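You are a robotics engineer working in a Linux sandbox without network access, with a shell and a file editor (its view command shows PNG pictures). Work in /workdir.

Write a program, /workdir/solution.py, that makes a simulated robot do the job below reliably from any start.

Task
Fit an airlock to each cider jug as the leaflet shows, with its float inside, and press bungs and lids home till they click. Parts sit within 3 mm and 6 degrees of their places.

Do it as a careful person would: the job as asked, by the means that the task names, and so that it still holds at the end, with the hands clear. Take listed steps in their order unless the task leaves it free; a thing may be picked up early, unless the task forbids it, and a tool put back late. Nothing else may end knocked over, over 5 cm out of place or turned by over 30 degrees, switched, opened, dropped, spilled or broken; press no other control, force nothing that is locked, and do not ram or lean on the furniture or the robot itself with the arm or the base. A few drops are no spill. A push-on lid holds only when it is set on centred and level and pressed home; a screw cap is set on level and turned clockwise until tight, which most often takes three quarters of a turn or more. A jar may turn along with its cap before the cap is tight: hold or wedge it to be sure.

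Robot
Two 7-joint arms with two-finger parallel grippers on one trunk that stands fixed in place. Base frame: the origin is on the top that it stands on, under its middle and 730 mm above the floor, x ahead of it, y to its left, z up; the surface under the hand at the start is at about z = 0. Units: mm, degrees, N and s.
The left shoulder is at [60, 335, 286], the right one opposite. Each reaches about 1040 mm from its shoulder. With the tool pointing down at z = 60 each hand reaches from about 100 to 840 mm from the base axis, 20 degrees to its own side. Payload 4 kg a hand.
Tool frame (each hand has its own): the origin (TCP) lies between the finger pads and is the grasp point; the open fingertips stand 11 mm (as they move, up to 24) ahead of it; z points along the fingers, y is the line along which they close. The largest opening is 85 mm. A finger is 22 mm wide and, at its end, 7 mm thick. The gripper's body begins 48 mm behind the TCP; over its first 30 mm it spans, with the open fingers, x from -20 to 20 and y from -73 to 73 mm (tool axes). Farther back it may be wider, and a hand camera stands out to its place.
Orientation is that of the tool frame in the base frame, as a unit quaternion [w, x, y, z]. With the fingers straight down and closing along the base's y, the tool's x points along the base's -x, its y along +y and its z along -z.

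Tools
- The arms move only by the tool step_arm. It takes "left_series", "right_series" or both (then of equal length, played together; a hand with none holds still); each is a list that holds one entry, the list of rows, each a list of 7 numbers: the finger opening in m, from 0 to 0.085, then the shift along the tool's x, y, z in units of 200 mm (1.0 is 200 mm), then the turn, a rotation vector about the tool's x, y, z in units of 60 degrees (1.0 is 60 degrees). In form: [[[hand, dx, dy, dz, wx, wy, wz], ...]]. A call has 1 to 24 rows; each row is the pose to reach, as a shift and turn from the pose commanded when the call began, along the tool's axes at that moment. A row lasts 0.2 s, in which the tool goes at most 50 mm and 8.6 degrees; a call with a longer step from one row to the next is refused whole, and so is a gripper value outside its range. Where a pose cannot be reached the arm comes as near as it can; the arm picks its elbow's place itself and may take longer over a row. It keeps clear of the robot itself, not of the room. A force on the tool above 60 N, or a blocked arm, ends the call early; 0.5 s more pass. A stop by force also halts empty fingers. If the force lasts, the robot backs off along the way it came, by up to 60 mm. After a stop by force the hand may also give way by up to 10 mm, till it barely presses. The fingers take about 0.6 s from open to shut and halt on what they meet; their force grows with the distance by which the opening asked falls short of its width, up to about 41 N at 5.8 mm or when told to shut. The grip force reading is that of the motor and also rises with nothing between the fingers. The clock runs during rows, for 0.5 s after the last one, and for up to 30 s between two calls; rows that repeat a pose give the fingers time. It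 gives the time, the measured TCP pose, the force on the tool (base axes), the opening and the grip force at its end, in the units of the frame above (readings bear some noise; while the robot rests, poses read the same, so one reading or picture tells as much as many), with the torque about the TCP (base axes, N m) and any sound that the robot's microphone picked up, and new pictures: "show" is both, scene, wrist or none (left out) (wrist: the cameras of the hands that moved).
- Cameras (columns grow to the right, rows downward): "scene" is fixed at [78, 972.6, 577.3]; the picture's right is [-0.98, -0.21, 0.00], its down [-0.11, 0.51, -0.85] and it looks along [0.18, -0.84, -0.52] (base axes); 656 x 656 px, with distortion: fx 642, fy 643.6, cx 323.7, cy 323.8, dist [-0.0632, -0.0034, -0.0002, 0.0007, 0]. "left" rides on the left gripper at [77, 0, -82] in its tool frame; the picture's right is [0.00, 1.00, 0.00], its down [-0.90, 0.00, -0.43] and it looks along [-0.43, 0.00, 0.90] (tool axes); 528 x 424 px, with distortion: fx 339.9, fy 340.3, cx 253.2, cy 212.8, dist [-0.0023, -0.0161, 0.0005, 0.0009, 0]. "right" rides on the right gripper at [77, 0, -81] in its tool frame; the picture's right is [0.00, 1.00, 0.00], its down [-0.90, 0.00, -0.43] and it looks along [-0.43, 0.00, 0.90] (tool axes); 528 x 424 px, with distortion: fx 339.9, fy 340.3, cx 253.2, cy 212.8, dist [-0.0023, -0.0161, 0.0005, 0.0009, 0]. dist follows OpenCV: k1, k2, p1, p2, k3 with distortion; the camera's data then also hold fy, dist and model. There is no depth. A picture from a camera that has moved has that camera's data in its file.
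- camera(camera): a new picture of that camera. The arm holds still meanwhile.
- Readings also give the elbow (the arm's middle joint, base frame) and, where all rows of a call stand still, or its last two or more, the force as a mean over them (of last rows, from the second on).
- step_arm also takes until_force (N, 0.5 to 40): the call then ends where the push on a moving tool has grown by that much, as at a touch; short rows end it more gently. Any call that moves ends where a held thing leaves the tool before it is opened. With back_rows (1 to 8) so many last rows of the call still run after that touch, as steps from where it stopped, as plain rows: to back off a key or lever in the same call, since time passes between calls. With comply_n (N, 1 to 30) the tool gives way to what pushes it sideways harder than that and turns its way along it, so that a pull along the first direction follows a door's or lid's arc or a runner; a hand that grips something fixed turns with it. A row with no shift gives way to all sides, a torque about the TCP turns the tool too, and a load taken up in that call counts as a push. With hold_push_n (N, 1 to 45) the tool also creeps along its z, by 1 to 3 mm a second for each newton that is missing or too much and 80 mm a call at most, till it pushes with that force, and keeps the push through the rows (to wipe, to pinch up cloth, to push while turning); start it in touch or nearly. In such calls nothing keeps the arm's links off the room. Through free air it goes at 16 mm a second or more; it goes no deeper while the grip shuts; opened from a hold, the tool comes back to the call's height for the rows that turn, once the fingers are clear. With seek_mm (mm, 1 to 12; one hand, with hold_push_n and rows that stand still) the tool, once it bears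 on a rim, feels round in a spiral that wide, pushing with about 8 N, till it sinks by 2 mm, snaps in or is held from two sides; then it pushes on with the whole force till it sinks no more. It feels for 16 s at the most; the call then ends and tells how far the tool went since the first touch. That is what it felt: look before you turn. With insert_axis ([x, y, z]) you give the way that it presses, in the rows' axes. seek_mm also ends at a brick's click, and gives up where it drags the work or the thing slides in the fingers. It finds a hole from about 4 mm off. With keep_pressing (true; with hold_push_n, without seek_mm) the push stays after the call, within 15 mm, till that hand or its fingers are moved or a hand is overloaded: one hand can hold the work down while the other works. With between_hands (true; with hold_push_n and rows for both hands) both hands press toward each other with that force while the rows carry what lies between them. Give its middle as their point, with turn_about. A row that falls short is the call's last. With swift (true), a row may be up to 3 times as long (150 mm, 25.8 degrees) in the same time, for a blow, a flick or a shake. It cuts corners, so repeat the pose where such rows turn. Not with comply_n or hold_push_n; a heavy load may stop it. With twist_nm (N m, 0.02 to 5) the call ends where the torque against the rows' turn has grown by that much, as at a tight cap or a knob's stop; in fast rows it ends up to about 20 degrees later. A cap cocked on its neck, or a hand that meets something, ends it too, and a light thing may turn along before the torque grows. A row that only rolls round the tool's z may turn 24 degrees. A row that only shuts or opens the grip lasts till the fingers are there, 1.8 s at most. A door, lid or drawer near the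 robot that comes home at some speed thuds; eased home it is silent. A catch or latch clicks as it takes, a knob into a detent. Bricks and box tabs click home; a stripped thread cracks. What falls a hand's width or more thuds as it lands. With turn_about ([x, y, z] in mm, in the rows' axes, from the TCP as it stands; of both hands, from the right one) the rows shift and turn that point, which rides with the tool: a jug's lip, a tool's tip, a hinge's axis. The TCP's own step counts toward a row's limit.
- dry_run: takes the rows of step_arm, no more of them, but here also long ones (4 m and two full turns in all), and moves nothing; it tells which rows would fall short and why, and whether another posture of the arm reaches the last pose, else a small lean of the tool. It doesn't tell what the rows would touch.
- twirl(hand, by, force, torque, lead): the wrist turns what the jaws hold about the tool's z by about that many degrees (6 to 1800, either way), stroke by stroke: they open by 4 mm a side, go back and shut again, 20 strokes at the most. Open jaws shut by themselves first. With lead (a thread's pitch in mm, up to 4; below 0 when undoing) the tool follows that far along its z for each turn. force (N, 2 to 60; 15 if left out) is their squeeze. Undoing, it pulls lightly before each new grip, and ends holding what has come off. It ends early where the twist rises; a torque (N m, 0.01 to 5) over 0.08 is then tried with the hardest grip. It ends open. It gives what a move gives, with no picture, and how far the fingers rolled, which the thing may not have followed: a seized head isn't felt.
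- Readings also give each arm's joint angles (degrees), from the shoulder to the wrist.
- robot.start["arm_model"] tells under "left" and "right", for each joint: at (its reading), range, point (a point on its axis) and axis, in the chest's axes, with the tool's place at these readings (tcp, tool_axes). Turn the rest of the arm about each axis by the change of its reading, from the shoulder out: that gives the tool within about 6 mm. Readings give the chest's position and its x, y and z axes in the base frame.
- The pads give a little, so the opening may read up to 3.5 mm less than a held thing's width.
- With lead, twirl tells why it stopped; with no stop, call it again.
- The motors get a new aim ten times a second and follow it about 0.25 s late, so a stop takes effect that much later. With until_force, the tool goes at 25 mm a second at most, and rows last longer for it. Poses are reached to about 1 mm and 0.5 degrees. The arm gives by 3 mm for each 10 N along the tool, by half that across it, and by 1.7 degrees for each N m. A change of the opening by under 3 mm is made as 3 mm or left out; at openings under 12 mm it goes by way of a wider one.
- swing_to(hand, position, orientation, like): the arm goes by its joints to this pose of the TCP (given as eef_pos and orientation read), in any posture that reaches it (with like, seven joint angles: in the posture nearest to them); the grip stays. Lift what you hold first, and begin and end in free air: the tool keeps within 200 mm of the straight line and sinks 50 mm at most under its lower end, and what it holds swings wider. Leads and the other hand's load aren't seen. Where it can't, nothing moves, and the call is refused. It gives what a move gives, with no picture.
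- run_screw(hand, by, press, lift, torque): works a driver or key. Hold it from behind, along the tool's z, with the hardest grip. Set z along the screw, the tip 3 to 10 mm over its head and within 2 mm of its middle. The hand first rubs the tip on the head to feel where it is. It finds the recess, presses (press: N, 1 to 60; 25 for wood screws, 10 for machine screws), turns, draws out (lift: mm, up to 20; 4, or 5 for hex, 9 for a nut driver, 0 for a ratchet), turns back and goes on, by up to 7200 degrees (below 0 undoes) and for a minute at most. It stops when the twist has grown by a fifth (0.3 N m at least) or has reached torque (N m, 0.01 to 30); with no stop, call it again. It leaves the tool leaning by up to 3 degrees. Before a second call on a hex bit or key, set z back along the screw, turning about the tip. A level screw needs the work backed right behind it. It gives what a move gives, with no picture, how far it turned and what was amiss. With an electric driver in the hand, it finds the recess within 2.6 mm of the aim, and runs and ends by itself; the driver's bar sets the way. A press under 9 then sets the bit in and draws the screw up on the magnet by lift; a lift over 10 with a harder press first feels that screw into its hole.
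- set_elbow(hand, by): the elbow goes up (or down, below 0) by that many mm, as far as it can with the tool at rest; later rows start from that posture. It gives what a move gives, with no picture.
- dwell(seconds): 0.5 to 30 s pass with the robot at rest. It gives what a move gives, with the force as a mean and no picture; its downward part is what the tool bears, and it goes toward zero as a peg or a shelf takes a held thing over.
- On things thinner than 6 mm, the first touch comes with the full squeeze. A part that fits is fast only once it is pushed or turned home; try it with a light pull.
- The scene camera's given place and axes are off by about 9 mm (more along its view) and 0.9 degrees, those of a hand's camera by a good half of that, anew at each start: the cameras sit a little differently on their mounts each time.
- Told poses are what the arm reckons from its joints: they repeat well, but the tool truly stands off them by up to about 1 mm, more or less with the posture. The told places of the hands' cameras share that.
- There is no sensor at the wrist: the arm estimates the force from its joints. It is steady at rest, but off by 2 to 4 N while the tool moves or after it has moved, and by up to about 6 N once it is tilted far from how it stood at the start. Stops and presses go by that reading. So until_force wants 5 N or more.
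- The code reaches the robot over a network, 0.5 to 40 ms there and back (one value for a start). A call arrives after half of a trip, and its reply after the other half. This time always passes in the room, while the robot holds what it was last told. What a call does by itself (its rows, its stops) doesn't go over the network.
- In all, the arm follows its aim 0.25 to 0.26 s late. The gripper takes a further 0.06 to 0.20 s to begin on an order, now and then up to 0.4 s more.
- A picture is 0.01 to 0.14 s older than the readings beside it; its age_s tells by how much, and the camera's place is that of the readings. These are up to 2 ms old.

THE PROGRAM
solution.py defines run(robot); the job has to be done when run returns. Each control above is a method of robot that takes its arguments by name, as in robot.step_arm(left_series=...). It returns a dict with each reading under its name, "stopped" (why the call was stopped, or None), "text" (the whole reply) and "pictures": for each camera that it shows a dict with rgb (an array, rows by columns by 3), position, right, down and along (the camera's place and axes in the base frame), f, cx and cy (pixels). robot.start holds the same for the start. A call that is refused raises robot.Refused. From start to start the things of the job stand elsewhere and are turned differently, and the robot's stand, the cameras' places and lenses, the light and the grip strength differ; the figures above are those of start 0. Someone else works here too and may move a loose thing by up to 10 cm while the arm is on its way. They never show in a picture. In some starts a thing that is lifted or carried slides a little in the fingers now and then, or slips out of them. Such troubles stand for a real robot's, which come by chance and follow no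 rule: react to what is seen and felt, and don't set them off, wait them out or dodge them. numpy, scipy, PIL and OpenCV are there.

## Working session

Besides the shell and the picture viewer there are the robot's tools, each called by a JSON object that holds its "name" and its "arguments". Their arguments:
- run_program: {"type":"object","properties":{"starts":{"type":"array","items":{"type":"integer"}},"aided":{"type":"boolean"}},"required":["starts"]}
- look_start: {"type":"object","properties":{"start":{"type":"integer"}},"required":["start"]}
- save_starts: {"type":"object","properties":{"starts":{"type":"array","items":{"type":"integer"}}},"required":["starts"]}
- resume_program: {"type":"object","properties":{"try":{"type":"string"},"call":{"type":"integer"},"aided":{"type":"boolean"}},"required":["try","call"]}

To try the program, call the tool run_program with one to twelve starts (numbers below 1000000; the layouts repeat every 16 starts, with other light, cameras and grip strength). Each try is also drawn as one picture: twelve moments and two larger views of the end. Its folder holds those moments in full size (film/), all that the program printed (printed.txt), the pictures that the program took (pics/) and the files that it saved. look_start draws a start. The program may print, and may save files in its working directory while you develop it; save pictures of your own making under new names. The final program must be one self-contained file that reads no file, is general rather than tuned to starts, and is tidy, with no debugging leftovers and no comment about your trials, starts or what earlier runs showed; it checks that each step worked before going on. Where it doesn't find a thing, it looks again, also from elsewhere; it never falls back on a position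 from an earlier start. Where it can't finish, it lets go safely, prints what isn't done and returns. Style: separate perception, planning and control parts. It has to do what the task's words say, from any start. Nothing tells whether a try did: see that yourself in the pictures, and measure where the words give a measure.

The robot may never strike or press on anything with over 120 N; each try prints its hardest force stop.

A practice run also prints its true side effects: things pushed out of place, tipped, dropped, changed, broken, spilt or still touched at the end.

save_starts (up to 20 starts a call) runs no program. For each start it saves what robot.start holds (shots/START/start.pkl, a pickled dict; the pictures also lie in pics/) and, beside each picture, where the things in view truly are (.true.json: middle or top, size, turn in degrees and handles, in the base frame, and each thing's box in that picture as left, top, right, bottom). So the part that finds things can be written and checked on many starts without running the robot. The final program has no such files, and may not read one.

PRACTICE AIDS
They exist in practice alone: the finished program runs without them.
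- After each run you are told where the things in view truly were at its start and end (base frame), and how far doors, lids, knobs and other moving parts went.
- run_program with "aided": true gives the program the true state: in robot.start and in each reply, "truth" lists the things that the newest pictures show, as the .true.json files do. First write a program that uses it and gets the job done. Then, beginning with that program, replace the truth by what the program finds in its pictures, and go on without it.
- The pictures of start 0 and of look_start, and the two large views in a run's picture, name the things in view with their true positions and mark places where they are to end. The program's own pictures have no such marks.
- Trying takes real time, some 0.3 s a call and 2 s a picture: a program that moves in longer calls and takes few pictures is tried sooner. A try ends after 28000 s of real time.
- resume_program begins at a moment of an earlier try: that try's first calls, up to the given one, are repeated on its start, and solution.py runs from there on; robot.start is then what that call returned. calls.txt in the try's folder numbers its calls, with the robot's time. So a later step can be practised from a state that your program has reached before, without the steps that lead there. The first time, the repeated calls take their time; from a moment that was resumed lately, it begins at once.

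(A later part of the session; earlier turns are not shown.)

{"name": "resume_program", "arguments": {"try": "023_start130", "call": 564, "aided": true}}

```text
start 130: the program ran to its end; ended at 1213 s after 19 calls; force stops 0; side effects: cider lid2 is still touched; picture: runs/025_start130/film.png
truly, at the start (base frame, mm): cider carrier middle [329.0, 236.0, 76.0], turned -88.0 degrees; airlock body middle [429.0, 474.0, 45.0], turned -149.0 degrees; airlock float middle [264.0, 570.0, 27.0], turned -93.0 degrees; airlock body middle [340.0, 510.0, 58.0], turned -93.0 degrees; airlock float middle [438.0, 622.0, 18.0], turned 132.0 degrees; airlock body middle [436.0, 532.0, 45.0], turned 76.0 degrees; airlock float middle [257.0, 460.0, 27.0], turned -93.0 degrees; bored bung middle [255.0, 0.0, 23.0], turned -89.0 degrees; airlock lid middle [350.0, 2.0, 15.0], turned -89.0 degrees; bored bung middle [292.0, -54.0, 23.0], turned -89.0 degrees; airlock lid middle [387.0, -52.0, 15.0], turned -89.0 degrees; bored bung middle [195.0, -71.0, 17.0], turned -62.0 degrees; airlock lid middle [332.0, -144.0, 13.0], turned 35.0 degrees; airlock leaflet middle [588.0, 217.0, 133.0], turned -85.0 degrees; bung board middle [317.0, -54.0, 5.0], turned -89.0 degrees; airlock board middle [320.0, 512.0, 23.0], turned -93.0 degrees
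truly, at the end (base frame, mm): cider carrier middle [329.0, 236.0, 76.0], turned -88.0 degrees; airlock body middle [332.0, 135.0, 178.0], turned -162.0 degrees; airlock float middle [329.0, 236.0, 191.0], turned -170.0 degrees; airlock body middle [326.0, 336.0, 178.0], turned -152.0 degrees; airlock float middle [329.0, 135.0, 191.0], turned -47.0 degrees; airlock body middle [329.0, 235.0, 178.0], turned 18.0 degrees; airlock float middle [326.0, 335.0, 191.0], turned -111.0 degrees; bored bung middle [329.0, 236.0, 152.0], turned -52.0 degrees; airlock lid middle [350.0, 2.0, 15.0], turned -89.0 degrees; bored bung middle [327.0, 336.0, 152.0], turned -76.0 degrees; airlock lid middle [328.0, 236.0, 254.0], turned -117.0 degrees; bored bung middle [332.0, 136.0, 152.0], turned -7.0 degrees; airlock lid middle [332.0, -144.0, 13.0], turned 35.0 degrees; airlock leaflet middle [588.0, 217.0, 133.0], turned -85.0 degrees; airlock board middle [320.0, 512.0, 23.0], turned -93.0 degrees; bung board middle [317.0, -54.0, 5.0], turned -89.0 degrees
Traceback (most recent call last):
  File "solution.py", line 2498, in run
    try: _run0(robot)
         ~~~~~^^^^^^^
  File "solution.py", line 2542, in _run0
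    us=[s*unit(home.R[:,1]*vec(1,1,0)) for s in (1,-1)]; u=min(us,key=lambda u:Posture.reaching(arm.side,_hook(home,rim+e,u,th,0,0)).strain)
                                                           ~~~^^^^^^^^^^^^^^^^^^^^^^^^^^^^^^^^^^^^^^^^^^^^^^^^^^^^^^^^^^^^^^^^^^^^^^^^^^^^^^
  File "solution.py", line 2542, in <lambda>
    us=[s*unit(home.R[:,1]*vec(1,1,0)) for s in (1,-1)]; u=min(us,key=lambda u:Posture.reaching(arm.side,_hook(home,rim+e,u,th,0,0)).strain)
                                                                               ^^^^^^^^^^^^^^^^^^^^^^^^^^^^^^^^^^^^^^^^^^^^^^^^^^^^^^^^^^^^
AttributeError: 'NoneType' object has no attribute 'strain'
1213 Traceback (most recent call last):
  File "solution.py", line 2498, in run
    try: _run0(robot)
         ~~~~~^^^^^^^
  File "solution.py", line 2542, in _run0
    us=[s*unit(home.R[:,1]*vec(1,1,0)) for s in (1,-1)]; u=min(us,key=lambda u:Posture.reaching(arm.side,_hook(home,rim+e,u,th,0,0)).strain)
                                                           ~~~^^^^^^^^^^^^^^^^^^^^^^^^^^^^^^^^^^^^^^^^^^^^^^^^^^^^^^^^^^^^^^^^^^^^^^^^^^^^^^
  File "solution.py", line 2542, in <lambda>
    us=[s*unit(home.R[:,1]*vec(1,1,0)) for s in (1,-1)]; u=min(us,key=lambda u:Posture.reaching(arm.side,_hook(home,rim+e,u,th,0,0)).strain)
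                                                                       
1213 VERDICT BAD !!li:100/34/t0 !!li:1/34/t0 !!fl:4/0/t1 !!li:100/34/t0
```

```bash
cd /workdir && grep -E "CYC|^    |lid moved|Error|Setback" runs/025_start130/log.txt | cut -c1-170
```

```text
    try: _run0(robot)
         ~~~~~^^^^^^^
    us=[s*unit(home.R[:,1]*vec(1,1,0)) for s in (1,-1)]; u=min(us,key=lambda u:Posture.reaching(arm.side,_hook(home,rim+e,u,th,0,0)).strain)
                                                           ~~~^^^^^^^^^^^^^^^^^^^^^^^^^^^^^^^^^^^^^^^^^^^^^^^^^^^^^^^^^^^^^^^^^^^^^^^^^^^^^^
    us=[s*unit(home.R[:,1]*vec(1,1,0)) for s in (1,-1)]; u=min(us,key=lambda u:Posture.reaching(arm.side,_hook(home,rim+e,u,th,0,0)).strain)
                                                                               ^^^^^^^^^^^^^^^^^^^^^^^^^^^^^^^^^^^^^^^^^^^^^^^^^^^^^^^^^^^^
AttributeError: 'NoneType' object has no attribute 'strain'
```

```bash
cd /workdir && ls && wc -l dev/src/*.py && cat dev/x_lid.py && cat dev/build.py && cat dev/mkresume.py
```

```text
dev
pics
runs
shots
solution.py
start0
    18 dev/src/00_head.py
   391 dev/src/10_geometry.py
   321 dev/src/20_vision.py
   227 dev/src/30_scene.py
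   171 dev/src/35_world.py
   659 dev/src/40_planning.py
   483 dev/src/50_control.py
   124 dev/src/60_task.py
    99 dev/src/90_dev.py
  2493 total
def _hook(home,rim,u,theta,s,d):
    """home: tool pose with the lid level and its foot at the rim"""
    return home.turned(rotation(theta*np.cross(Z,u)),rim+17.2*u).shifted(s*u-d*Z)
def _run0(robot):
    w=_restore(robot); W=w.world; jug=_JUG; rng=np.random.default_rng(_SEED)
    w.fetch(LID); arm=w.holder
    place=plan_place(w.room(arm.side).carrying([]),W.seated(LID,jug),arm.grasp); release=place.tool
    hover=hover_over(release,LID,arm.grasp); mouth=vec(*W.seated(LID,jug).pose.p[:2],223)
    views=w.close_looks(arm,hover,mouth); w.check_hold(arm,views); seat=W.find_seat(LID,jug,views); rim=seat+9*Z
    scr=W.screens_for(jug)+W.props['carrier'].solids; last=[W.seated(FLOAT,jug).pose]
    def level():
        up=turn_onto((release@arm.held.pose).z,Z)@release.R; return Pose(rim-up@arm.held.pose.p,up)
    def measure():
        h=level().shifted(30*Z); eye=(h@arm.mount).p; arm.move(h); arm.move(h.shifted((rim-eye)*vec(1,1,0))); v=[arm.look()]
        b=best_fit(BODY,[W.seated(BODY,jug).pose],v,(1.5,1.5,.1,.1,.1,0),6,pivot=BODY.middle,screens=scr)
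        f=best_fit(FLOAT,[W.seated(FLOAT,jug).pose,last[0]],v,(3,3,.1,.1,.1,0),8,pivot=FLOAT.middle,screens=scr); last[0]=f.pose
        T=[(t['centre'],t['tilt']) for t in _S['truth'] if length(vec(*t['centre'][:2])-rim[:2])<8 and t['name'][-5:]=='float']
        seen=find_in_hand(arm.held,v); d=seen.middle-arm.held.middle,angle_between(seen.pose.z,arm.held.pose.z)
        if length(d[0])>0.7 or d[1]>1.5: print('  lid moved in hand',d); arm.held=seen
        return (f.pose.outer(36*Z)-b.pose.outer(76*Z))[:2],T
    off,T=measure()
    for k,(mode,r) in enumerate(_PLAN):
        e=r*heading(rng.uniform(0,360)); home=level().shifted(e); arm.move(home.shifted(25*Z)); note=''
        if mode=='A':
            arm.approach(home.shifted(3*Z)); hit=arm.move(home.shifted(-6*Z),0.6,touch=6)
        else:
            th,push=mode[1:]; room=w.room(arm.side).carrying([])
            us=[s*unit(home.R[:,1]*vec(1,1,0)) for s in (1,-1)]; u=min(us,key=lambda u:Posture.reaching(arm.side,_hook(home,rim+e,u,th,0,0)).strain)
            H=lambda *a:_hook(home,rim+e,u,*a)
            arm.move(H(th,2.2,-12)); arm.approach(H(th,2.2,-2)); hit=False
            for i,(p,n) in enumerate(((H(th,2.2,2.5),6),(H(th,-push,2.5),6),(H(th/2,-push,2.5),7),(H(0,-push,2.5),7),(H(0,0,6),5))):
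                rep=arm.play(p.p-arm.tool.p,rotvec_of(p.R@arm.tool.R.T),n,until_force=9); note+=' %s'%((arm.tool.p-p.p)@np.stack([np.cross(Z,u),u,Z],1))
                if rep['stopped']: hit=i+1; break
        z=(arm.tool@arm.held.pose).p[2]-rim[2]; f=arm.force
        arm.move(arm.tool.shifted(12*Z),1.5)
        new,T=measure()
        print('CYC %s e %s hit %s z %.1f f %s float %s moved %.1f %s'%(mode,(e@home.R)[:2],hit,z,f,new,length(new-off),T)); print('   ',note); off=new
import glob,sys
fs=sorted(glob.glob('/workdir/dev/src/[0-8]*.py'))
if len(sys.argv)>1: fs.append('/workdir/dev/src/90_dev.py')
fs+=sys.argv[2:]
open('/workdir/solution.py','w').write('\n\n'.join(open(f).read().strip('\n')+'\n' for f in fs))
# python dev/mkresume.py run view body.py  -> dev/_resume.py with the world as it was after that view
import sys,pickle,numpy as np
D=pickle.load(open('/workdir/runs/%s/log.pkl'%sys.argv[1],'rb')); v=int(sys.argv[2])
e=[e for e in D['events'] if max(e['views'])<=v][-1]; W=e['world']
P=lambda t:(t[0],t[1].tolist(),t[2].tolist(),float(t[3]))
S=dict(props=[P(t) for t in W['props']],loose=[P(t) for t in W['loose']],fitted=W['fitted'],mounts={k:(a.tolist(),b.tolist()) for k,(a,b) in D['mounts'].items()})
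open('/workdir/dev/_resume.py','w').write('_ST=%r\n'%S+'''
def _restore(robot):
    M={m.name:m for m in (BUNG,BODY,FLOAT,LID,CARRIER,RACK,BOARD,BENCH,LEAFLET)}; U=lambda t:Thing(M[t[0]],Pose(np.array(t[1]),np.array(t[2])),t[3])
    w=Worker(robot); w.world.props={t[0]:U(t) for t in _ST['props']}; w.world.loose=[U(t) for t in _ST['loose']]; w.world.fitted=[(M[n],j) for n,j in _ST['fitted']]
    for s,a in w.arms.items(): a.mount=Pose(*map(np.array,_ST['mounts'][s])); a.aim=min(a.opening,85)
    return w
'''+open(sys.argv[3]).read())
print(S['fitted'])
```

```bash
cd /workdir && cat dev/src/50_control.py
```

```text
# ======================================================================================
# Control: one arm
# ======================================================================================

MOST_ROWS = 24
ROW_TURN = 7.0
STIFFNESS = 3.3     # N for each mm that the tool is sent into something
HARDEST_PRESS = 52.0
BACKLASH = 0.6      # how far a fingertip goes before a float follows it


class Setback(Exception):
    """A step that didn't work. Its place, if any, is where things may have changed."""

    def __init__(self, reason, place=None):
        super().__init__(reason)
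        self.place = place


class NoWay(Setback):
    """A pose to which no clear way was found."""


class Arm:
    def __init__(self, robot, side):
        self.robot, self.side = robot, side
        self.mount = CAMERA_MOUNT
        self.aim = WIDE_OPEN    # the opening asked for
        self.held = None        # a part, in the tool's frame
        self.misses = 0         # how often that part didn't go into a seat
        self.clicks = 0
        self.read(robot.start)

    def read(self, reply):
        w, x, y, z = reply[f"{self.side}_orientation"]
        self.tool = Pose(vec(*reply[f"{self.side}_eef_pos"]),
                         Rotation.from_quat([x, y, z, w]).as_matrix())
        joints = vec(*reply[f"{self.side}_joint angles"])
        self.posture = replace(Posture.of(self.side, joints), tool=self.tool)
        self.force = vec(*reply[f"{self.side}_ft_force"])
        self.opening = min(reply[f"{self.side}_gripper_width"], WIDE_OPEN + 0.5)
        self.grip_force = reply[f"{self.side}_finger_force"]
        self.clicks += any(sound in str(reply.get("heard")) for sound in ("snap", "click"))
        return reply

    @property
    def load(self):
        return self.held.solids if self.held else []

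    @property
    def grasp(self):
        return Grasp(0.0, self.held.pose.inverse(), self.aim + HANDLING[self.held.model].squeeze)

    @property
    def solids(self):
        return self.posture.solids(self.opening) + [s.placed(self.tool) for s in self.load]

    def play(self, shift=ZERO, turn=ZERO, rows=1, **options):
        """One call: a shift and a turn, given in the base's axes, spread over so many rows."""
        whole = np.r_[shift @ self.tool.R / 200, turn @ self.tool.R / 60]
        series = [[self.aim / 1000, *(whole * k / rows).tolist()] for k in range(1, rows + 1)]
        try:
            return self.read(self.robot.step_arm(**{f"{self.side}_series": [series]}, **options))
        except self.robot.Refused as refusal:
            raise Setback(f"a move was refused: {refusal}") from refusal

    def move(self, goal, pace=25.0, touch=None):
        """Go straight to a pose, by so many mm a row. True if a touch of this force ended it."""
        options = {"until_force": touch} if touch else {}
        while True:
            shift, turn = goal.p - self.tool.p, rotvec_of(goal.R @ self.tool.R.T)
            rows = max(1, int(np.ceil(max(length(shift) / pace, length(turn) / ROW_TURN))))
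            share = min(1.0, MOST_ROWS / rows)
            aim = self.tool.p + share * shift
            reply = self.play(share * shift, share * turn, min(rows, MOST_ROWS), **options)
            stopped = reply["stopped"]
            if stopped and touch and "force" in stopped:
                return True
            if stopped or length(self.tool.p - aim) > 6:
                raise Setback(f"the {self.side} arm didn't get there: {stopped}", self.tool.p)
            if share == 1:
                return False

    def approach(self, goal, touch=9.0):
        """Go to a pose with care; the last bit takes out the error of the way there."""
        before = goal.shifted(7 * unit(self.tool.p - goal.p))
        return self.move(before, 5, touch) or self.move(goal, 2, touch)

    def swing(self, goal):
        """Go by the joints, in legs short enough that the arm keeps to the planned way."""
        start = self.posture
        legs = int(np.max(np.abs(goal.joints - start.joints) / vec(*[50] * 6, 130))) + 1
        for leg in range(1, legs + 1):
            posture = start.towards(goal, leg / legs) if leg < legs else goal
            x, y, z, w = Rotation.from_matrix(posture.tool.R).as_quat().tolist()
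            try:
                reply = self.read(self.robot.swing_to(
                    hand=self.side, position=posture.tool.p.tolist(), orientation=[w, x, y, z],
                    like=posture.joints.tolist()))
            except self.robot.Refused:
                self.move(posture.tool)
                continue
            if reply["stopped"]:
                raise Setback(f"the {self.side} arm was stopped: {reply['stopped']}", self.tool.p)

    def follow(self, route, goal):
        if route[0] is not self.posture:
            self.move(route[0].tool)
        for posture in route[1:]:
            self.swing(posture)
        if route[-1] is not goal:
            self.move(goal.tool)

    def set_opening(self, opening):
        opening = float(np.clip(opening, 0, WIDE_OPEN))
        if abs(opening - self.aim) > 1:
            self.aim = opening
            self.play(rows=2)

    def take(self, shape, grasp):
        self.set_opening(grasp.width - HANDLING[shape].squeeze)
        self.held, self.misses = Thing(shape, grasp.tool.inverse()), 0

    def let_go(self):
        self.set_opening(self.grasp.width + RELEASE_GAP)
        self.held = None

    def look(self):
        picture = self.play(show="wrist")["pictures"][self.side]
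        return View(picture, self.tool.p, self.opening, self.mount, self.load)

    def press(self, top):
        """Push down from this pose, harder and harder, until a click. True if there was one."""
        clicks, rest = self.clicks, self.force[2]
        self.move(top.shifted(-4 * Z), 1.2, touch=6)
        for _ in range(25):
            missing = HARDEST_PRESS - (self.force[2] - rest)
            if self.clicks > clicks or missing < 3 or self.tool.p[2] < top.p[2] - 6:
                break
            if self.play(-min(2.2, missing / STIFFNESS) * Z, rows=3)["stopped"]:
                break
        self.play((HOVER + max(0.0, self.force[2] - rest) / STIFFNESS) * Z, rows=8)
        return self.clicks > clicks


# ======================================================================================
# Control: both arms at work
# ======================================================================================

class Worker:
    """The skills that the job is made of. Each checks its result, or raises a Setback."""

    def __init__(self, robot):
        self.arms = {side: Arm(robot, side) for side in SIDES}
        self.world = World()
        self.unpressed = []     # (shape, jug): set in, but not yet pressed home
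        self.silent = set()     # (shape, jug): pressed with the whole force, with no click
        self.off_centre = {}    # jug: the seat of its float, and how far aside that hangs
        self.drags = Counter()  # jug: how often its float was drawn towards the middle
        self.bound_for = None   # the jug that the part in hand is for

    @property
    def holder(self):
        return next((arm for arm in self.arms.values() if arm.held), None)

    def room(self, side, but=None):
        """An arm's room, once the other arm is out of the way (unless that holds something)."""
        other = self.arms[OTHER[side]]
        return self.room_among(self.arms[side], but, other.solids if other.held
                               else parked(other.side).solids(WIDE_OPEN))

    def room_among(self, arm, but, solids):
        unseen = [] if self.world.is_known else [UNSEEN]
        return Room(arm.posture, self.world.solids(but) + unseen + solids, arm.load)

    def go(self, arm, tool):
        other = self.arms[OTHER[arm.side]]
        if not other.held:
            self.park(other)
        self.travel(arm, tool)

    def park(self, arm):
        if length(arm.tool.p - parked(arm.side).tool.p) > 10:
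            self.travel(arm, parked(arm.side).tool)

    def travel(self, arm, tool):
        """Straight there if that is near and clear; else up, over and down."""
        goal = Posture.reaching(arm.side, tool)
        for _ in range(3 if goal else 0):
            room = self.room_among(arm, None, self.arms[OTHER[arm.side]].solids)
            near = (length(tool.p - arm.tool.p) < 130
                    and np.abs(goal.joints - arm.posture.joints).max() < 30)
            if near and room.crowding([arm.tool, tool], arm.opening) < 0.4:
                arm.move(tool)
                return
            route = (room.route(goal, arm.opening)
                     or room.with_less_margin().route(goal, arm.opening))
            if route:
                arm.follow(route, goal)
                return
            if any(room.open_above(arm.posture, arm.opening)):
                break
            arm.move(arm.tool.shifted(20 * (Z - arm.tool.z)), touch=12)
        raise NoWay(f"the {arm.side} arm has no way to {tool.p.round()}")

    def views_from(self, arm, postures):
        views = []
        for posture in postures:
            with suppress(NoWay):
                self.go(arm, posture.tool)
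                views.append(arm.look())
        return views

    def survey(self):
        """Look over the whole table with both hands, and learn how their cameras sit."""
        everything = []
        for arm in reversed(self.arms.values()):
            views = self.views_from(arm, survey_postures(arm.side))
            arm.mount = calibrate(views)
            for view in views:
                view.mount = arm.mount
            everything += views
        self.world.update(everything)

    def look_at(self, point, distance, tilts, count):
        """Views of a point from several sides, by the hand that can take them best."""
        arms = [self.holder] if self.holder else self.arms.values()
        plans = {arm: plan_looks_around(self.room(arm.side), point, self.world.fixed_solids(),
                                        distance, tilts, arm.opening, count) for arm in arms}
        arm = max(plans, key=lambda arm: (len(plans[arm]), -length(arm.tool.p - point)))
        return self.views_from(arm, plans[arm])

    def take_in(self, views, place, half):
        """Bring what is known of the table around a place up to date. True if that could be."""
        if len(views) >= 2:
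            x, y = place[:2, None] + vec(-half, half)
            self.world.update(views, x, y, self.holder and self.holder.held.model)
        return len(views) >= 2

    def look_around(self, place):
        point = vec(*place[:2], floor_height(place, self.world.fixed_solids()) + 20)
        self.take_in(self.look_at(point, 380, (0, 20, 35), 4), place, 240)

    def inspect(self, part):
        """Look at a loose part from close by."""
        if self.take_in(self.look_at(part.middle, 240, (25, 50), 4), part.middle, 110):
            self.world.note_inspected(part.middle)
        else:
            part.inspected = True

    def check_seat(self, shape, jug, clicked=False):
        """Look into a seat, and count its part as fitted if it is there. True if it is."""
        top = self.world.seated(shape, jug).pose.outer(shape.height * Z)
        steep = (10,) if shape is FLOAT else (15, 30)   # a float shows only from straight above
        seen = None
        self.world.fitted.append((shape, jug))
        try:
            views = self.look_at(top, 190, steep, 2)
            seen = views and self.world.find_seated(shape, jug, views)
        finally:
            if not seen:
                self.world.fitted.remove((shape, jug))
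        if seen and HANDLING[shape].loose and not clicked:
            self.unpressed.append((shape, jug))
        if seen and shape is FLOAT:
            self.check_centring(seen, jug, views)
        return bool(seen)

    def check_centring(self, seen, jug, views):
        """Measure a float against its cup. It is wanted well within the limit, if that can be."""
        seat = self.world.find_seat(FLOAT, jug, views)
        if seat is None:
            seat = self.world.seated(FLOAT, jug).pose.p
        offset = (seen.pose.outer(FLOAT.height * Z) - seat) * vec(1, 1, 0)
        allowed = min(1.1 + 0.4 * self.drags[jug], 2.7)
        if length(offset) > allowed or angle_between(seen.pose.z, Z) > 2.5 + allowed:
            self.off_centre[jug] = seat, offset

    def check_hold(self, arm, views):
        """Measure how the part lies in the fingers."""
        name = arm.held.model.name
        if arm.grip_force < 6:
            arm.let_go()
            raise Setback(f"the {name} isn't in the hand", arm.tool.p)
        seen = find_in_hand(arm.held, views)
        if seen is None:
            self.set_down(arm)
            raise Setback(f"the {name} lay askew in the hand", arm.tool.p)
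        expected, arm.held = arm.held, seen
        if seen.pose.z @ expected.pose.z < 0:
            raise Setback(f"the {name} is the other way round")

    def grip(self, arm, part, grasp, pick, slack, screens):
        """Go to a part, look once more at how it lies, and close the fingers on it."""
        arm.set_opening(pick.opening)
        self.go(arm, backed_off(pick.tool))
        seen = refit(part, [arm.look()], slack, screens)
        if seen is None:
            raise Setback(f"the {part.model.name} isn't where it was", part.middle)
        tool = pick.tool.turned(turn_onto(part.pose.z, seen.pose.z), part.middle)
        tool = tool.shifted(seen.middle - part.middle)
        if arm.approach(tool) and length(arm.tool.p - tool.p) > 2.5:
            arm.move(backed_off(tool), 10)
            raise Setback(f"something is in the way to the {part.model.name}", part.middle)
        arm.take(part.model, grasp)

    def fetch(self, shape):
        errands = Errands(self.world, shape, self.room)
        errand = errands.first()
        if errand is None:
            raise Setback(f"no {shape.name} can be taken", errands.parts[0].middle)
        arm, part = self.arms[errand.side], errand.part
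        pick = errands.pick(arm.side, part, errand.grasp)
        tilt = 0.0 if abs(part.pose.z[2]) > 0.999 else 1.5
        self.grip(arm, part, errand.grasp, pick, (2.5, 2.5, 0.3, tilt, tilt, 3),
                  self.world.solids(but=part))
        self.world.loose.remove(part)
        self.bound_for = errand.jug
        arm.move(lifted(arm.tool, part, self.room(arm.side).carrying([])), 8)
        self.check_hold(arm, [arm.look()])

    def deliver(self, arm):
        """Set the held part in; where the grasp doesn't allow it, arrange for another one."""
        shape, room = arm.held.model, self.room(arm.side).carrying([])
        jugs = sorted(self.world.open_jugs(shape), key=lambda jug: jug != self.bound_for)
        for jug in jugs:
            place = plan_place(room, self.world.seated(shape, jug), arm.grasp)
            if place:
                self.set_in(arm, jug, place.tool)
                return
        taker = self.arms[OTHER[arm.side]]
        taker_room = self.room_among(taker, None, [])
        grasps = placing_grasps(taker_room, [self.world.seated(shape, jug) for jug in jugs])
        offer = plan_offer(room.carrying(arm.load), arm.held, arm.opening, taker_room, grasps)
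        if offer:
            self.hand_over(arm, offer.tool, taker, grasps)
        else:
            self.set_down(arm)

    def hand_over(self, giver, offer, taker, grasps):
        self.go(giver, offer)
        self.check_hold(giver, [giver.look()])
        part = Thing(giver.held.model, giver.tool @ giver.held.pose)
        giver_solids = giver.posture.solids(giver.opening)
        taking = plan_taking(self.room_among(taker, None, giver_solids), part, grasps)
        try:
            if taking is None:
                raise Setback("the other hand can't reach the part")
            self.grip(taker, part, *taking, (2, 2, 2, 1.5, 1.5, 1.5), giver_solids)
            if taker.grip_force < 6:
                taker.let_go()
                taker.move(backed_off(taker.tool), 10)
                raise Setback("the other hand didn't get hold of the part")
        except Setback:
            if giver.grip_force >= 6:
                self.set_down(giver)
            raise
        giver.let_go()
        giver.move(backed_off(giver.tool), 8)
        self.check_hold(taker, [taker.look()])

    def set_down(self, arm):
        """Lay the held part on a free spot: down till it, or else a finger, meets the table."""
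        afterwards = Errands(self.world, arm.held.model, lambda side, part: Room(
            parked(side), self.world.solids() + parked(OTHER[side]).solids(WIDE_OPEN)))
        spot = plan_set_down(self.room(arm.side), arm.held, arm.opening,
                             self.world.table_spots(), afterwards.is_handy)
        if spot is None:
            raise Setback("there is no free spot on the table")
        self.go(arm, backed_off(spot.tool))
        arm.approach(spot.tool)
        fingers = spot.tool.outer(hand_skin(round(arm.opening))[0])[:, 2].min()
        if not arm.move(spot.tool.shifted(-(fingers + 6) * Z), 1.0, touch=6):
            arm.move(backed_off(spot.tool), 10)
            raise Setback("the table wasn't felt", spot.tool.p)
        arm.move(arm.tool.shifted(1.5 * Z))
        part = Thing(arm.held.model, arm.tool @ arm.held.pose)
        arm.let_go()
        arm.move(backed_off(arm.tool), 10)
        self.world.loose.append(part)

    def close_looks(self, arm, hover, point):
        tools = plan_close_looks(self.room(arm.side), hover, point, arm.opening)
        views = []
        for tool in tools or [hover]:
            if views:
                arm.move(tool)
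            else:
                self.go(arm, tool)
            views.append(arm.look())
        return views

    def set_in(self, arm, jug, release):
        shape = arm.held.model
        handling, nominal = HANDLING[shape], self.world.seated(shape, jug).pose.p
        mouth = vec(*nominal[:2], handling.mouth_z)
        hover = hover_over(release, shape, arm.grasp)
        views = self.close_looks(arm, hover, mouth)
        self.check_hold(arm, views)
        seat = self.world.find_seat(shape, jug, views)
        if seat is None:
            seat = self.world.find_seat(shape, jug, self.look_at(mouth, 220, (15, 30), 2))
            if seat is None:
                raise Setback("the jug isn't where it was", nominal)
            self.go(arm, hover)
            self.check_hold(arm, [arm.look()])
        clicks = arm.clicks
        self.lower(arm, release, seat)
        arm.let_go()
        arm.move(arm.tool.shifted(BACK_OFF * Z), 8)
        if not self.check_seat(shape, jug, clicked=arm.clicks > clicks):
            raise Setback(f"the {shape.name} isn't in its seat", nominal)

    def lower(self, arm, release, seat):
        """Bring the held part down into its seat, trying to the sides where it lands on a rim."""
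        shape = arm.held.model
        handling = HANDLING[shape]
        upright = turn_onto((release @ arm.held.pose).z, Z) @ release.R
        home = Pose(seat - upright @ arm.held.pose.p, upright)
        mouth = handling.mouth_z - SEAT_Z[shape]
        deepest = release_height(shape, arm.grasp) - SEAT_Z[shape]
        aim = deepest + (handling.gap if deepest <= handling.loose else 0)
        arm.move(home.shifted((mouth + HOVER) * Z))
        for offset in search_pattern(handling.play):
            if arm.approach(home.shifted(offset + (mouth + 3) * Z)):
                break
            arm.move(home.shifted(offset + aim * Z), 0.6 if shape is LID else 1.5, touch=6)
            height = arm.tool.p[2] - home.p[2]
            if deepest + 2 < height < mouth - 4 and shape in (BUNG, BODY):
                arm.move(home.shifted(offset + aim * Z), 1.5, touch=16)
                height = arm.tool.p[2] - home.p[2]
            if height < deepest + min(5, (mouth - deepest) / 2):
                if shape is not LID or not self.has_swung(arm):
                    return
                break
            arm.move(home.shifted(offset + (mouth + 10) * Z), 5)
        arm.move(home.shifted((mouth + HOVER) * Z), 8)
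        arm.misses += 1
        if arm.misses > 1:
            self.set_down(arm)
        raise Setback(f"the {shape.name} didn't go in", None if arm.held else arm.tool.p)

    @staticmethod
    def has_swung(arm):
        """Whether the held part has turned in the fingers, as a lid does that catches on a rim."""
        seen = find_in_hand(arm.held, [arm.look()])
        return seen is not None and angle_between(seen.pose.z, arm.held.pose.z) > 6

    def centre_float(self, jug):
        """A float hangs loose on its tube: draw it to the middle with a fingertip on its top."""
        seat, offset = self.off_centre.pop(jug)
        self.world.fitted.remove((FLOAT, jug))
        self.drags[jug] += 1
        touch = min((plan_touch(self.room(side), seat) for side in SIDES), key=cost_of)
        if touch is None:
            raise Setback("no hand can reach into the cup", seat)
        arm, drag = self.arms[touch.posture.side], -offset - BACKLASH * unit(offset)
        top = touch.tool.shifted(-drag / 2)
        arm.set_opening(touch.opening)
        self.go(arm, top.shifted(OVER_CUP * Z))
        if not arm.approach(top.shifted(4 * Z)):
            arm.move(top.shifted(-2 * Z), 0.8, touch=9)
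            arm.play(drag, rows=4)
        arm.play(5 * Z, rows=5)
        arm.move(touch.tool.shifted(OVER_CUP * Z), 5)
        if not self.check_seat(FLOAT, jug):
            raise Setback("the float isn't in its seat", seat)

    def press_home(self, shape, jug):
        seat = self.world.seated(shape, jug)
        press = min((plan_press(self.room(side), seat) for side in SIDES), key=cost_of)
        if press is None:
            raise Setback(f"no hand can press the {shape.name}")
        arm = self.arms[press.posture.side]
        arm.set_opening(0)
        self.go(arm, press.tool.shifted(HOVER * Z))
        arm.move(press.tool.shifted(6 * Z), 5, touch=9)
        if arm.press(press.tool):
            self.silent.discard((shape, jug))
        elif (shape, jug) not in self.silent:
            self.silent.add((shape, jug))
            raise Setback(f"the {shape.name} didn't click", seat.pose.p)
        self.unpressed.remove((shape, jug))
```

```bash
cd /workdir && cat dev/src/60_task.py dev/src/90_dev.py dev/src/00_head.py
```

```text
# ======================================================================================
# The task
# ======================================================================================

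SEARCH_SPOTS = [vec(x, y, 0) for y in range(-500, 751, 250) for x in (200, 450)]
MOST_STEPS = 50
MOST_SETBACKS = 10


def spots_from(place):
    return sorted(SEARCH_SPOTS, key=lambda spot: length((spot - place)[:2]))


class Stage:
    """One step of the leaflet: a part of one shape for each jug."""

    def __init__(self, worker, shape):
        self.worker, self.world, self.shape = worker, worker.world, shape
        self.unsearched = spots_from(self.world.props["carrier"].pose.p)

    @property
    def is_done(self):
        worker = self.worker
        return not (self.world.open_jugs(self.shape) or worker.unpressed or worker.off_centre)

    def carry_out(self):
        """Work till each jug has its part. False if that can't be done."""
        trouble, setbacks = None, 0
        for _ in range(MOST_STEPS):
            if self.is_done:
                return True
            try:
                if trouble:
                    place, trouble = trouble.place, None
                    self.recover(place)
                elif not self.advance():
                    print(f"No further {self.shape.name} was found.")
                    return False
            except Setback as setback:
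                print(f"Setback: {setback}.")
                trouble, setbacks = setback, setbacks + 1
                if setbacks > MOST_SETBACKS:
                    return False
        return False

    def advance(self):
        """Do the next thing that there is to do. False if there is none."""
        worker, parts = self.worker, self.world.loose_parts(self.shape)
        unclear = [part for part in parts if needs_inspection(part)]
        if worker.holder:
            worker.deliver(worker.holder)
        elif worker.unpressed:
            worker.press_home(*worker.unpressed[0])
        elif worker.off_centre:
            worker.centre_float(min(worker.off_centre))
        elif unclear:
            worker.inspect(unclear[0])
        elif parts:
            worker.fetch(self.shape)
        elif self.unsearched:
            worker.look_around(self.unsearched.pop(0))
        else:
            return self.check_seats(self.world.open_jugs(self.shape))
        return True

    def check_seats(self, jugs):
        return any(self.worker.check_seat(self.shape, jug) for jug in jugs)

    def recover(self, place):
        """After a setback: find out what the hands hold, and what is now at its place."""
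        worker, world = self.worker, self.world
        for arm in worker.arms.values():
            arm.play()
            if arm.held and arm.grip_force < 6:
                arm.let_go()
        if place is None:
            return
        self.unsearched = spots_from(place)
        near = [jug for jug in world.open_jugs(self.shape) if not worker.holder
                and length((world.seated(self.shape, jug).pose.p - place)[:2]) < 80]
        if not self.check_seats(near):
            worker.look_around(place)
            self.check_seats(near)


def find_the_work(worker):
    """Survey the table, and search it spot by spot if that isn't enough. True if it was found."""
    worker.survey()
    for spot in spots_from(vec(350, 200, 0)):
        if not worker.world.is_known:
            worker.look_around(spot)
    return worker.world.is_known


def stand_clear(worker):
    """Lay down what a hand still holds, and take both arms out of the way."""
    for arm in sorted(worker.arms.values(), key=lambda arm: arm.held is None):
        try:
            if arm.held:
                worker.set_down(arm)
            worker.park(arm)
        except Setback as setback:
            print(f"The {arm.side} arm stays where it is: {setback}.")


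def report(worker):
    missing = [f"{len(worker.world.open_jugs(shape))} x {shape.name}" for shape in ORDER
               if worker.world.open_jugs(shape)]
    missing += [f"the click of a {shape.name}" for shape, _ in {*worker.unpressed, *worker.silent}]
    missing += ["the centring of a float"] * len(worker.off_centre)
    print(f"Not done: {', '.join(missing)}." if missing else "All three airlocks are fitted.")


def run(robot):
    worker = Worker(robot)
    try:
        if find_the_work(worker):
            for shape in ORDER:
                if not Stage(worker, shape).carry_out():
                    break
    except Setback as setback:
        print(f"Setback: {setback}.")
    stand_clear(worker)
    report(worker)
# ---------------- dev tail (never in the final file) ----------------
import pickle as _pk, time as _tm, traceback as _tb
np.set_printoptions(precision=1, suppress=True, linewidth=220)
_NAMES={'bung':'bored bung','body':'airlock body','float':'airlock float','lid':'airlock lid','carrier':'cider carrier'}
_S=dict(t=0,truth=[],calls=0,views=[],events=[],cpu=0)
_F=open('log.txt','w'); _print=print
def print(*a,**k):
    _print(*a,file=_F,flush=True)
    if not str(a[0]).startswith(('[',' ')): _print('%d'%_S['t'],*[str(x)[:700] for x in a])
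def _log(*a): print('[%5.1f #%d v%d]'%(_S['t'],_S['calls'],len(_S['views'])-1),*a)
def _true(name,p,axis=None):
    T=[t for t in _S['truth'] if t['name']==_NAMES[name]]
    if not T: return ''
    t=min(T,key=lambda t:length(p-vec(*t['centre']))); d=p-vec(*t['centre'])
    return 'err %s tilt %s'%(d,t['tilt']) if length(d)<25 else 'true? %s t%s'%(t['centre'],t['tilt'])
def _desc(t): return 'None' if t is None else '%s %s t%.1f s%.2f %s'%(t.model.name,t.middle,angle_between(t.pose.z,Z),t.score,_true(t.model.name,t.middle))
def _wrap(owner,name,after=None,before=None):
    g=globals(); f=g[name] if owner is None else getattr(owner,name)
    def w(*a,**k):
        if before: before(*a,**k)
        r=f(*a,**k)
        if after: after(r,*a,**k)
        return r
    if owner is None: g[name]=w
    else: setattr(owner,name,w)
def _read(r,arm,reply):
    _S['t']=reply['time']; _S['calls']+=reply is not arm.robot.start; _S['arm']=arm
    if reply.get('truth'): _S['truth']=reply['truth']
    if reply.get('pictures') and reply is not arm.robot.start: _S['pic']=reply['pictures'].get(arm.side)
    if reply.get('heard'): _log('   heard',reply['heard'],'f',arm.force)
    if reply.get('stopped'): _log('   stopped',reply['stopped'][:(52 if 'as much as was asked' in reply['stopped'] else 400)],arm.tool.p,'f',arm.force,'w',arm.opening,arm.grip_force)
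_wrap(Arm,'read',_read)
def _look(v,arm):
    pic=dict(_S['pic']); pic['rgb']=cv2.imencode('.png',np.asarray(pic['rgb']))[1].tobytes()
    v.n=len(_S['views'])
    _S['views'].append(dict(pic=pic,p=arm.tool.p,w=arm.opening,side=arm.side,truth=_S['truth'],t=_S['t'],held=arm.held and (arm.held.model.name,arm.held.pose.p,arm.held.pose.R)))
_wrap(Arm,'look',_look)
def _swing(r,arm,goal):
    if length(arm.posture.elbow-goal.elbow)>25: _log('   POSTURE',goal.joints,arm.posture.joints)
_wrap(Arm,'swing',_swing)
def _pack(t): return t and (t.model.name,t.pose.p,t.pose.R,t.score)
def _state(w): return dict(props=[_pack(t) for t in w.props.values()],loose=[_pack(t) for t in w.loose],fitted=[(s.name,j) for s,j in w.fitted])
def _ev(kind,views,**k): _S['events'].append(dict(kind=kind,views=[v.n for v in views],world=_state(_S['worker'].world),**k))
def _upd(r,w,views,*a):
    _log('update props',{n:(t.pose.p[:2].round().tolist(),round(t.score,2)) for n,t in w.props.items()})
    print('     ',' | '.join('%s %s t%d %.2f'%(t.model.name,t.middle.round().astype(int),angle_between(t.pose.z,Z),t.score) for t in w.loose))
_wrap(World,'update',_upd,lambda w,views,*a:_ev('update',views,xy=a[:2]))
_refit0=refit
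def refit(part,views,slack,screens,limit=5.0):
    r=_refit0(part,views,slack,screens,limit)
    seen=r or best_fit(part.model,[part.pose],views,slack,6,pivot=part.model.middle,screens=screens)
    if r or seen.score>0.1: _log('   refit','' if r else 'FAIL',_desc(seen),'moved',seen.middle-part.middle,'col %.2f'%colour_share(seen,views,screens))
    _ev('refit',views,part=_pack(part),slack=slack,seen=_pack(seen),ok=bool(r)); return r
def _inhand(r,held,views):
    if r is None: _log('   inhand FAIL')
    else:
        tool=views[-1].tool; t=Thing(r.model,tool@r.pose)
        _log('   inhand s%.2f'%r.score,'d',r.middle-held.middle,'turn %.1f'%angle_between(r.pose.z,held.pose.z),'tilt %.1f'%angle_between(t.pose.z,Z),_true(r.model.name,t.middle),'w',views[-1].opening,_S['arm'].grip_force)
    _ev('inhand',views,part=_pack(held),seen=_pack(r))
_wrap(None,'find_in_hand',_inhand)
_wrap(World,'find_seat',lambda r,w,sh,jug,views:_log('   seat',r,'vs nominal',r is not None and r-_S['nom']),lambda w,sh,jug,views:_S.update(nom=w.seated(sh,jug).pose.p))
def _errand(e,E):
    if e: p=E.pick(e.side,e.part,e.grasp); _log('ERRAND',e.part.model.name,e.part.middle,'t%d'%angle_between(e.part.pose.z,Z),e.side,'jug',e.jug,'cost %.2f lean %d tilt %d open+%d'%(e.cost,round(e.grasp.lean),angle_between(p.tool.z,-Z),p.opening-e.grasp.width),p.posture.joints.round())
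_wrap(Errands,'first',_errand)
for _n in ('hand_over','set_down'): _wrap(Worker,_n,None,lambda *a,_n=_n:_log(_n.upper()))
_wrap(Worker,'centre_float',None,lambda w,jug:_log('CENTRE',jug,w.off_centre[jug][1]))
_wrap(Worker,'check_centring',lambda r,w,seen,jug,views:_log('   centring',jug,(seen.pose.outer(36*Z)-w.world.seated(FLOAT,jug).pose.p)[:2]))
_wrap(Worker,'look_around',None,lambda w,place:_log('LOOK AROUND',place))
_wrap(Worker,'inspect',None,lambda w,part:_log('INSPECT',_desc(part)))
_bf0=best_fit
def best_fit(model,*a,**k):
    r=_bf0(model,*a,**k)
    if model is TUBE: _log('   tube %.2f'%r.score)
    return r
_wrap(Worker,'lower',lambda r,w,arm,release,seat:_log('   lowered: foot',(arm.tool@arm.held.pose).p-seat,'f',arm.force,arm.posture.joints.round()))
_wrap(Arm,'press',lambda r,arm,top:_log('   pressed',arm.side,r,'top',top.p))
def _verdict(robot):
    T=_S['truth']
    if not T: return
    c=[t for t in T if t['name']=='cider carrier'][0]; C=Pose(vec(*c['centre'][:2],0),rotation(c['yaw']*Z)); ok=True; s=''
    for j in JUGS:
        for n,z in (('bung',152),('body',178),('float',191),('lid',220)):
            p=C.outer(vec(j,0,z)); t=min((t for t in T if t['name']==_NAMES[n]),key=lambda t:length(p-vec(*t['centre'])),default=None)
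            d=vec(*t['centre'])-p if t else vec(99,99,99); good=t and length(d[:2])<2.6 and abs(d[2])<0.6 and t['tilt']<5; ok&=bool(good)
            s+=' %s%s:%.0f/%.0f/t%s'%('' if good else '!!',n[:2],length(d[:2]),d[2],t and t['tilt'])
    print('VERDICT','OK' if ok else 'BAD '+' '.join(x for x in s.split() if '!!' in x)); print(' ',s)
_run0=run
_wrap(Stage,'carry_out',None,lambda s: s.shape is LID and s.worker.arms['left'].robot.camera(camera='scene'))
_W0=Worker.__init__
def _init(self,robot): _W0(self,robot); _S['worker']=self
Worker.__init__=_init
def run(robot):
    try: _run0(robot)
    except Exception: _tb.print_exc(); print(_tb.format_exc())
    finally:
        try: _verdict(robot)
        except Exception: print(_tb.format_exc())
        w=_S['worker']; _log('END cpu %.0f'%_tm.process_time())
        _pk.dump(dict(views=_S['views'],events=_S['events'],mounts={s:(a.mount.p,a.mount.R) for s,a in w.arms.items()}),open('log.pkl','wb'))
"""Fit an airlock to each of three cider jugs: bungs, then bodies, then floats, then lids.

The file has five parts: geometry, perception, planning, control and the task itself.
Lengths are in mm, angles in degrees and forces in N, in the robot's base frame.
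"""
from collections import Counter
from contextlib import suppress
from copy import copy
from dataclasses import dataclass, field, replace
from functools import cache
from itertools import permutations, product

import cv2
import numpy as np
from scipy.ndimage import maximum_filter
from scipy.optimize import least_squares
from scipy.spatial.transform import Rotation
```

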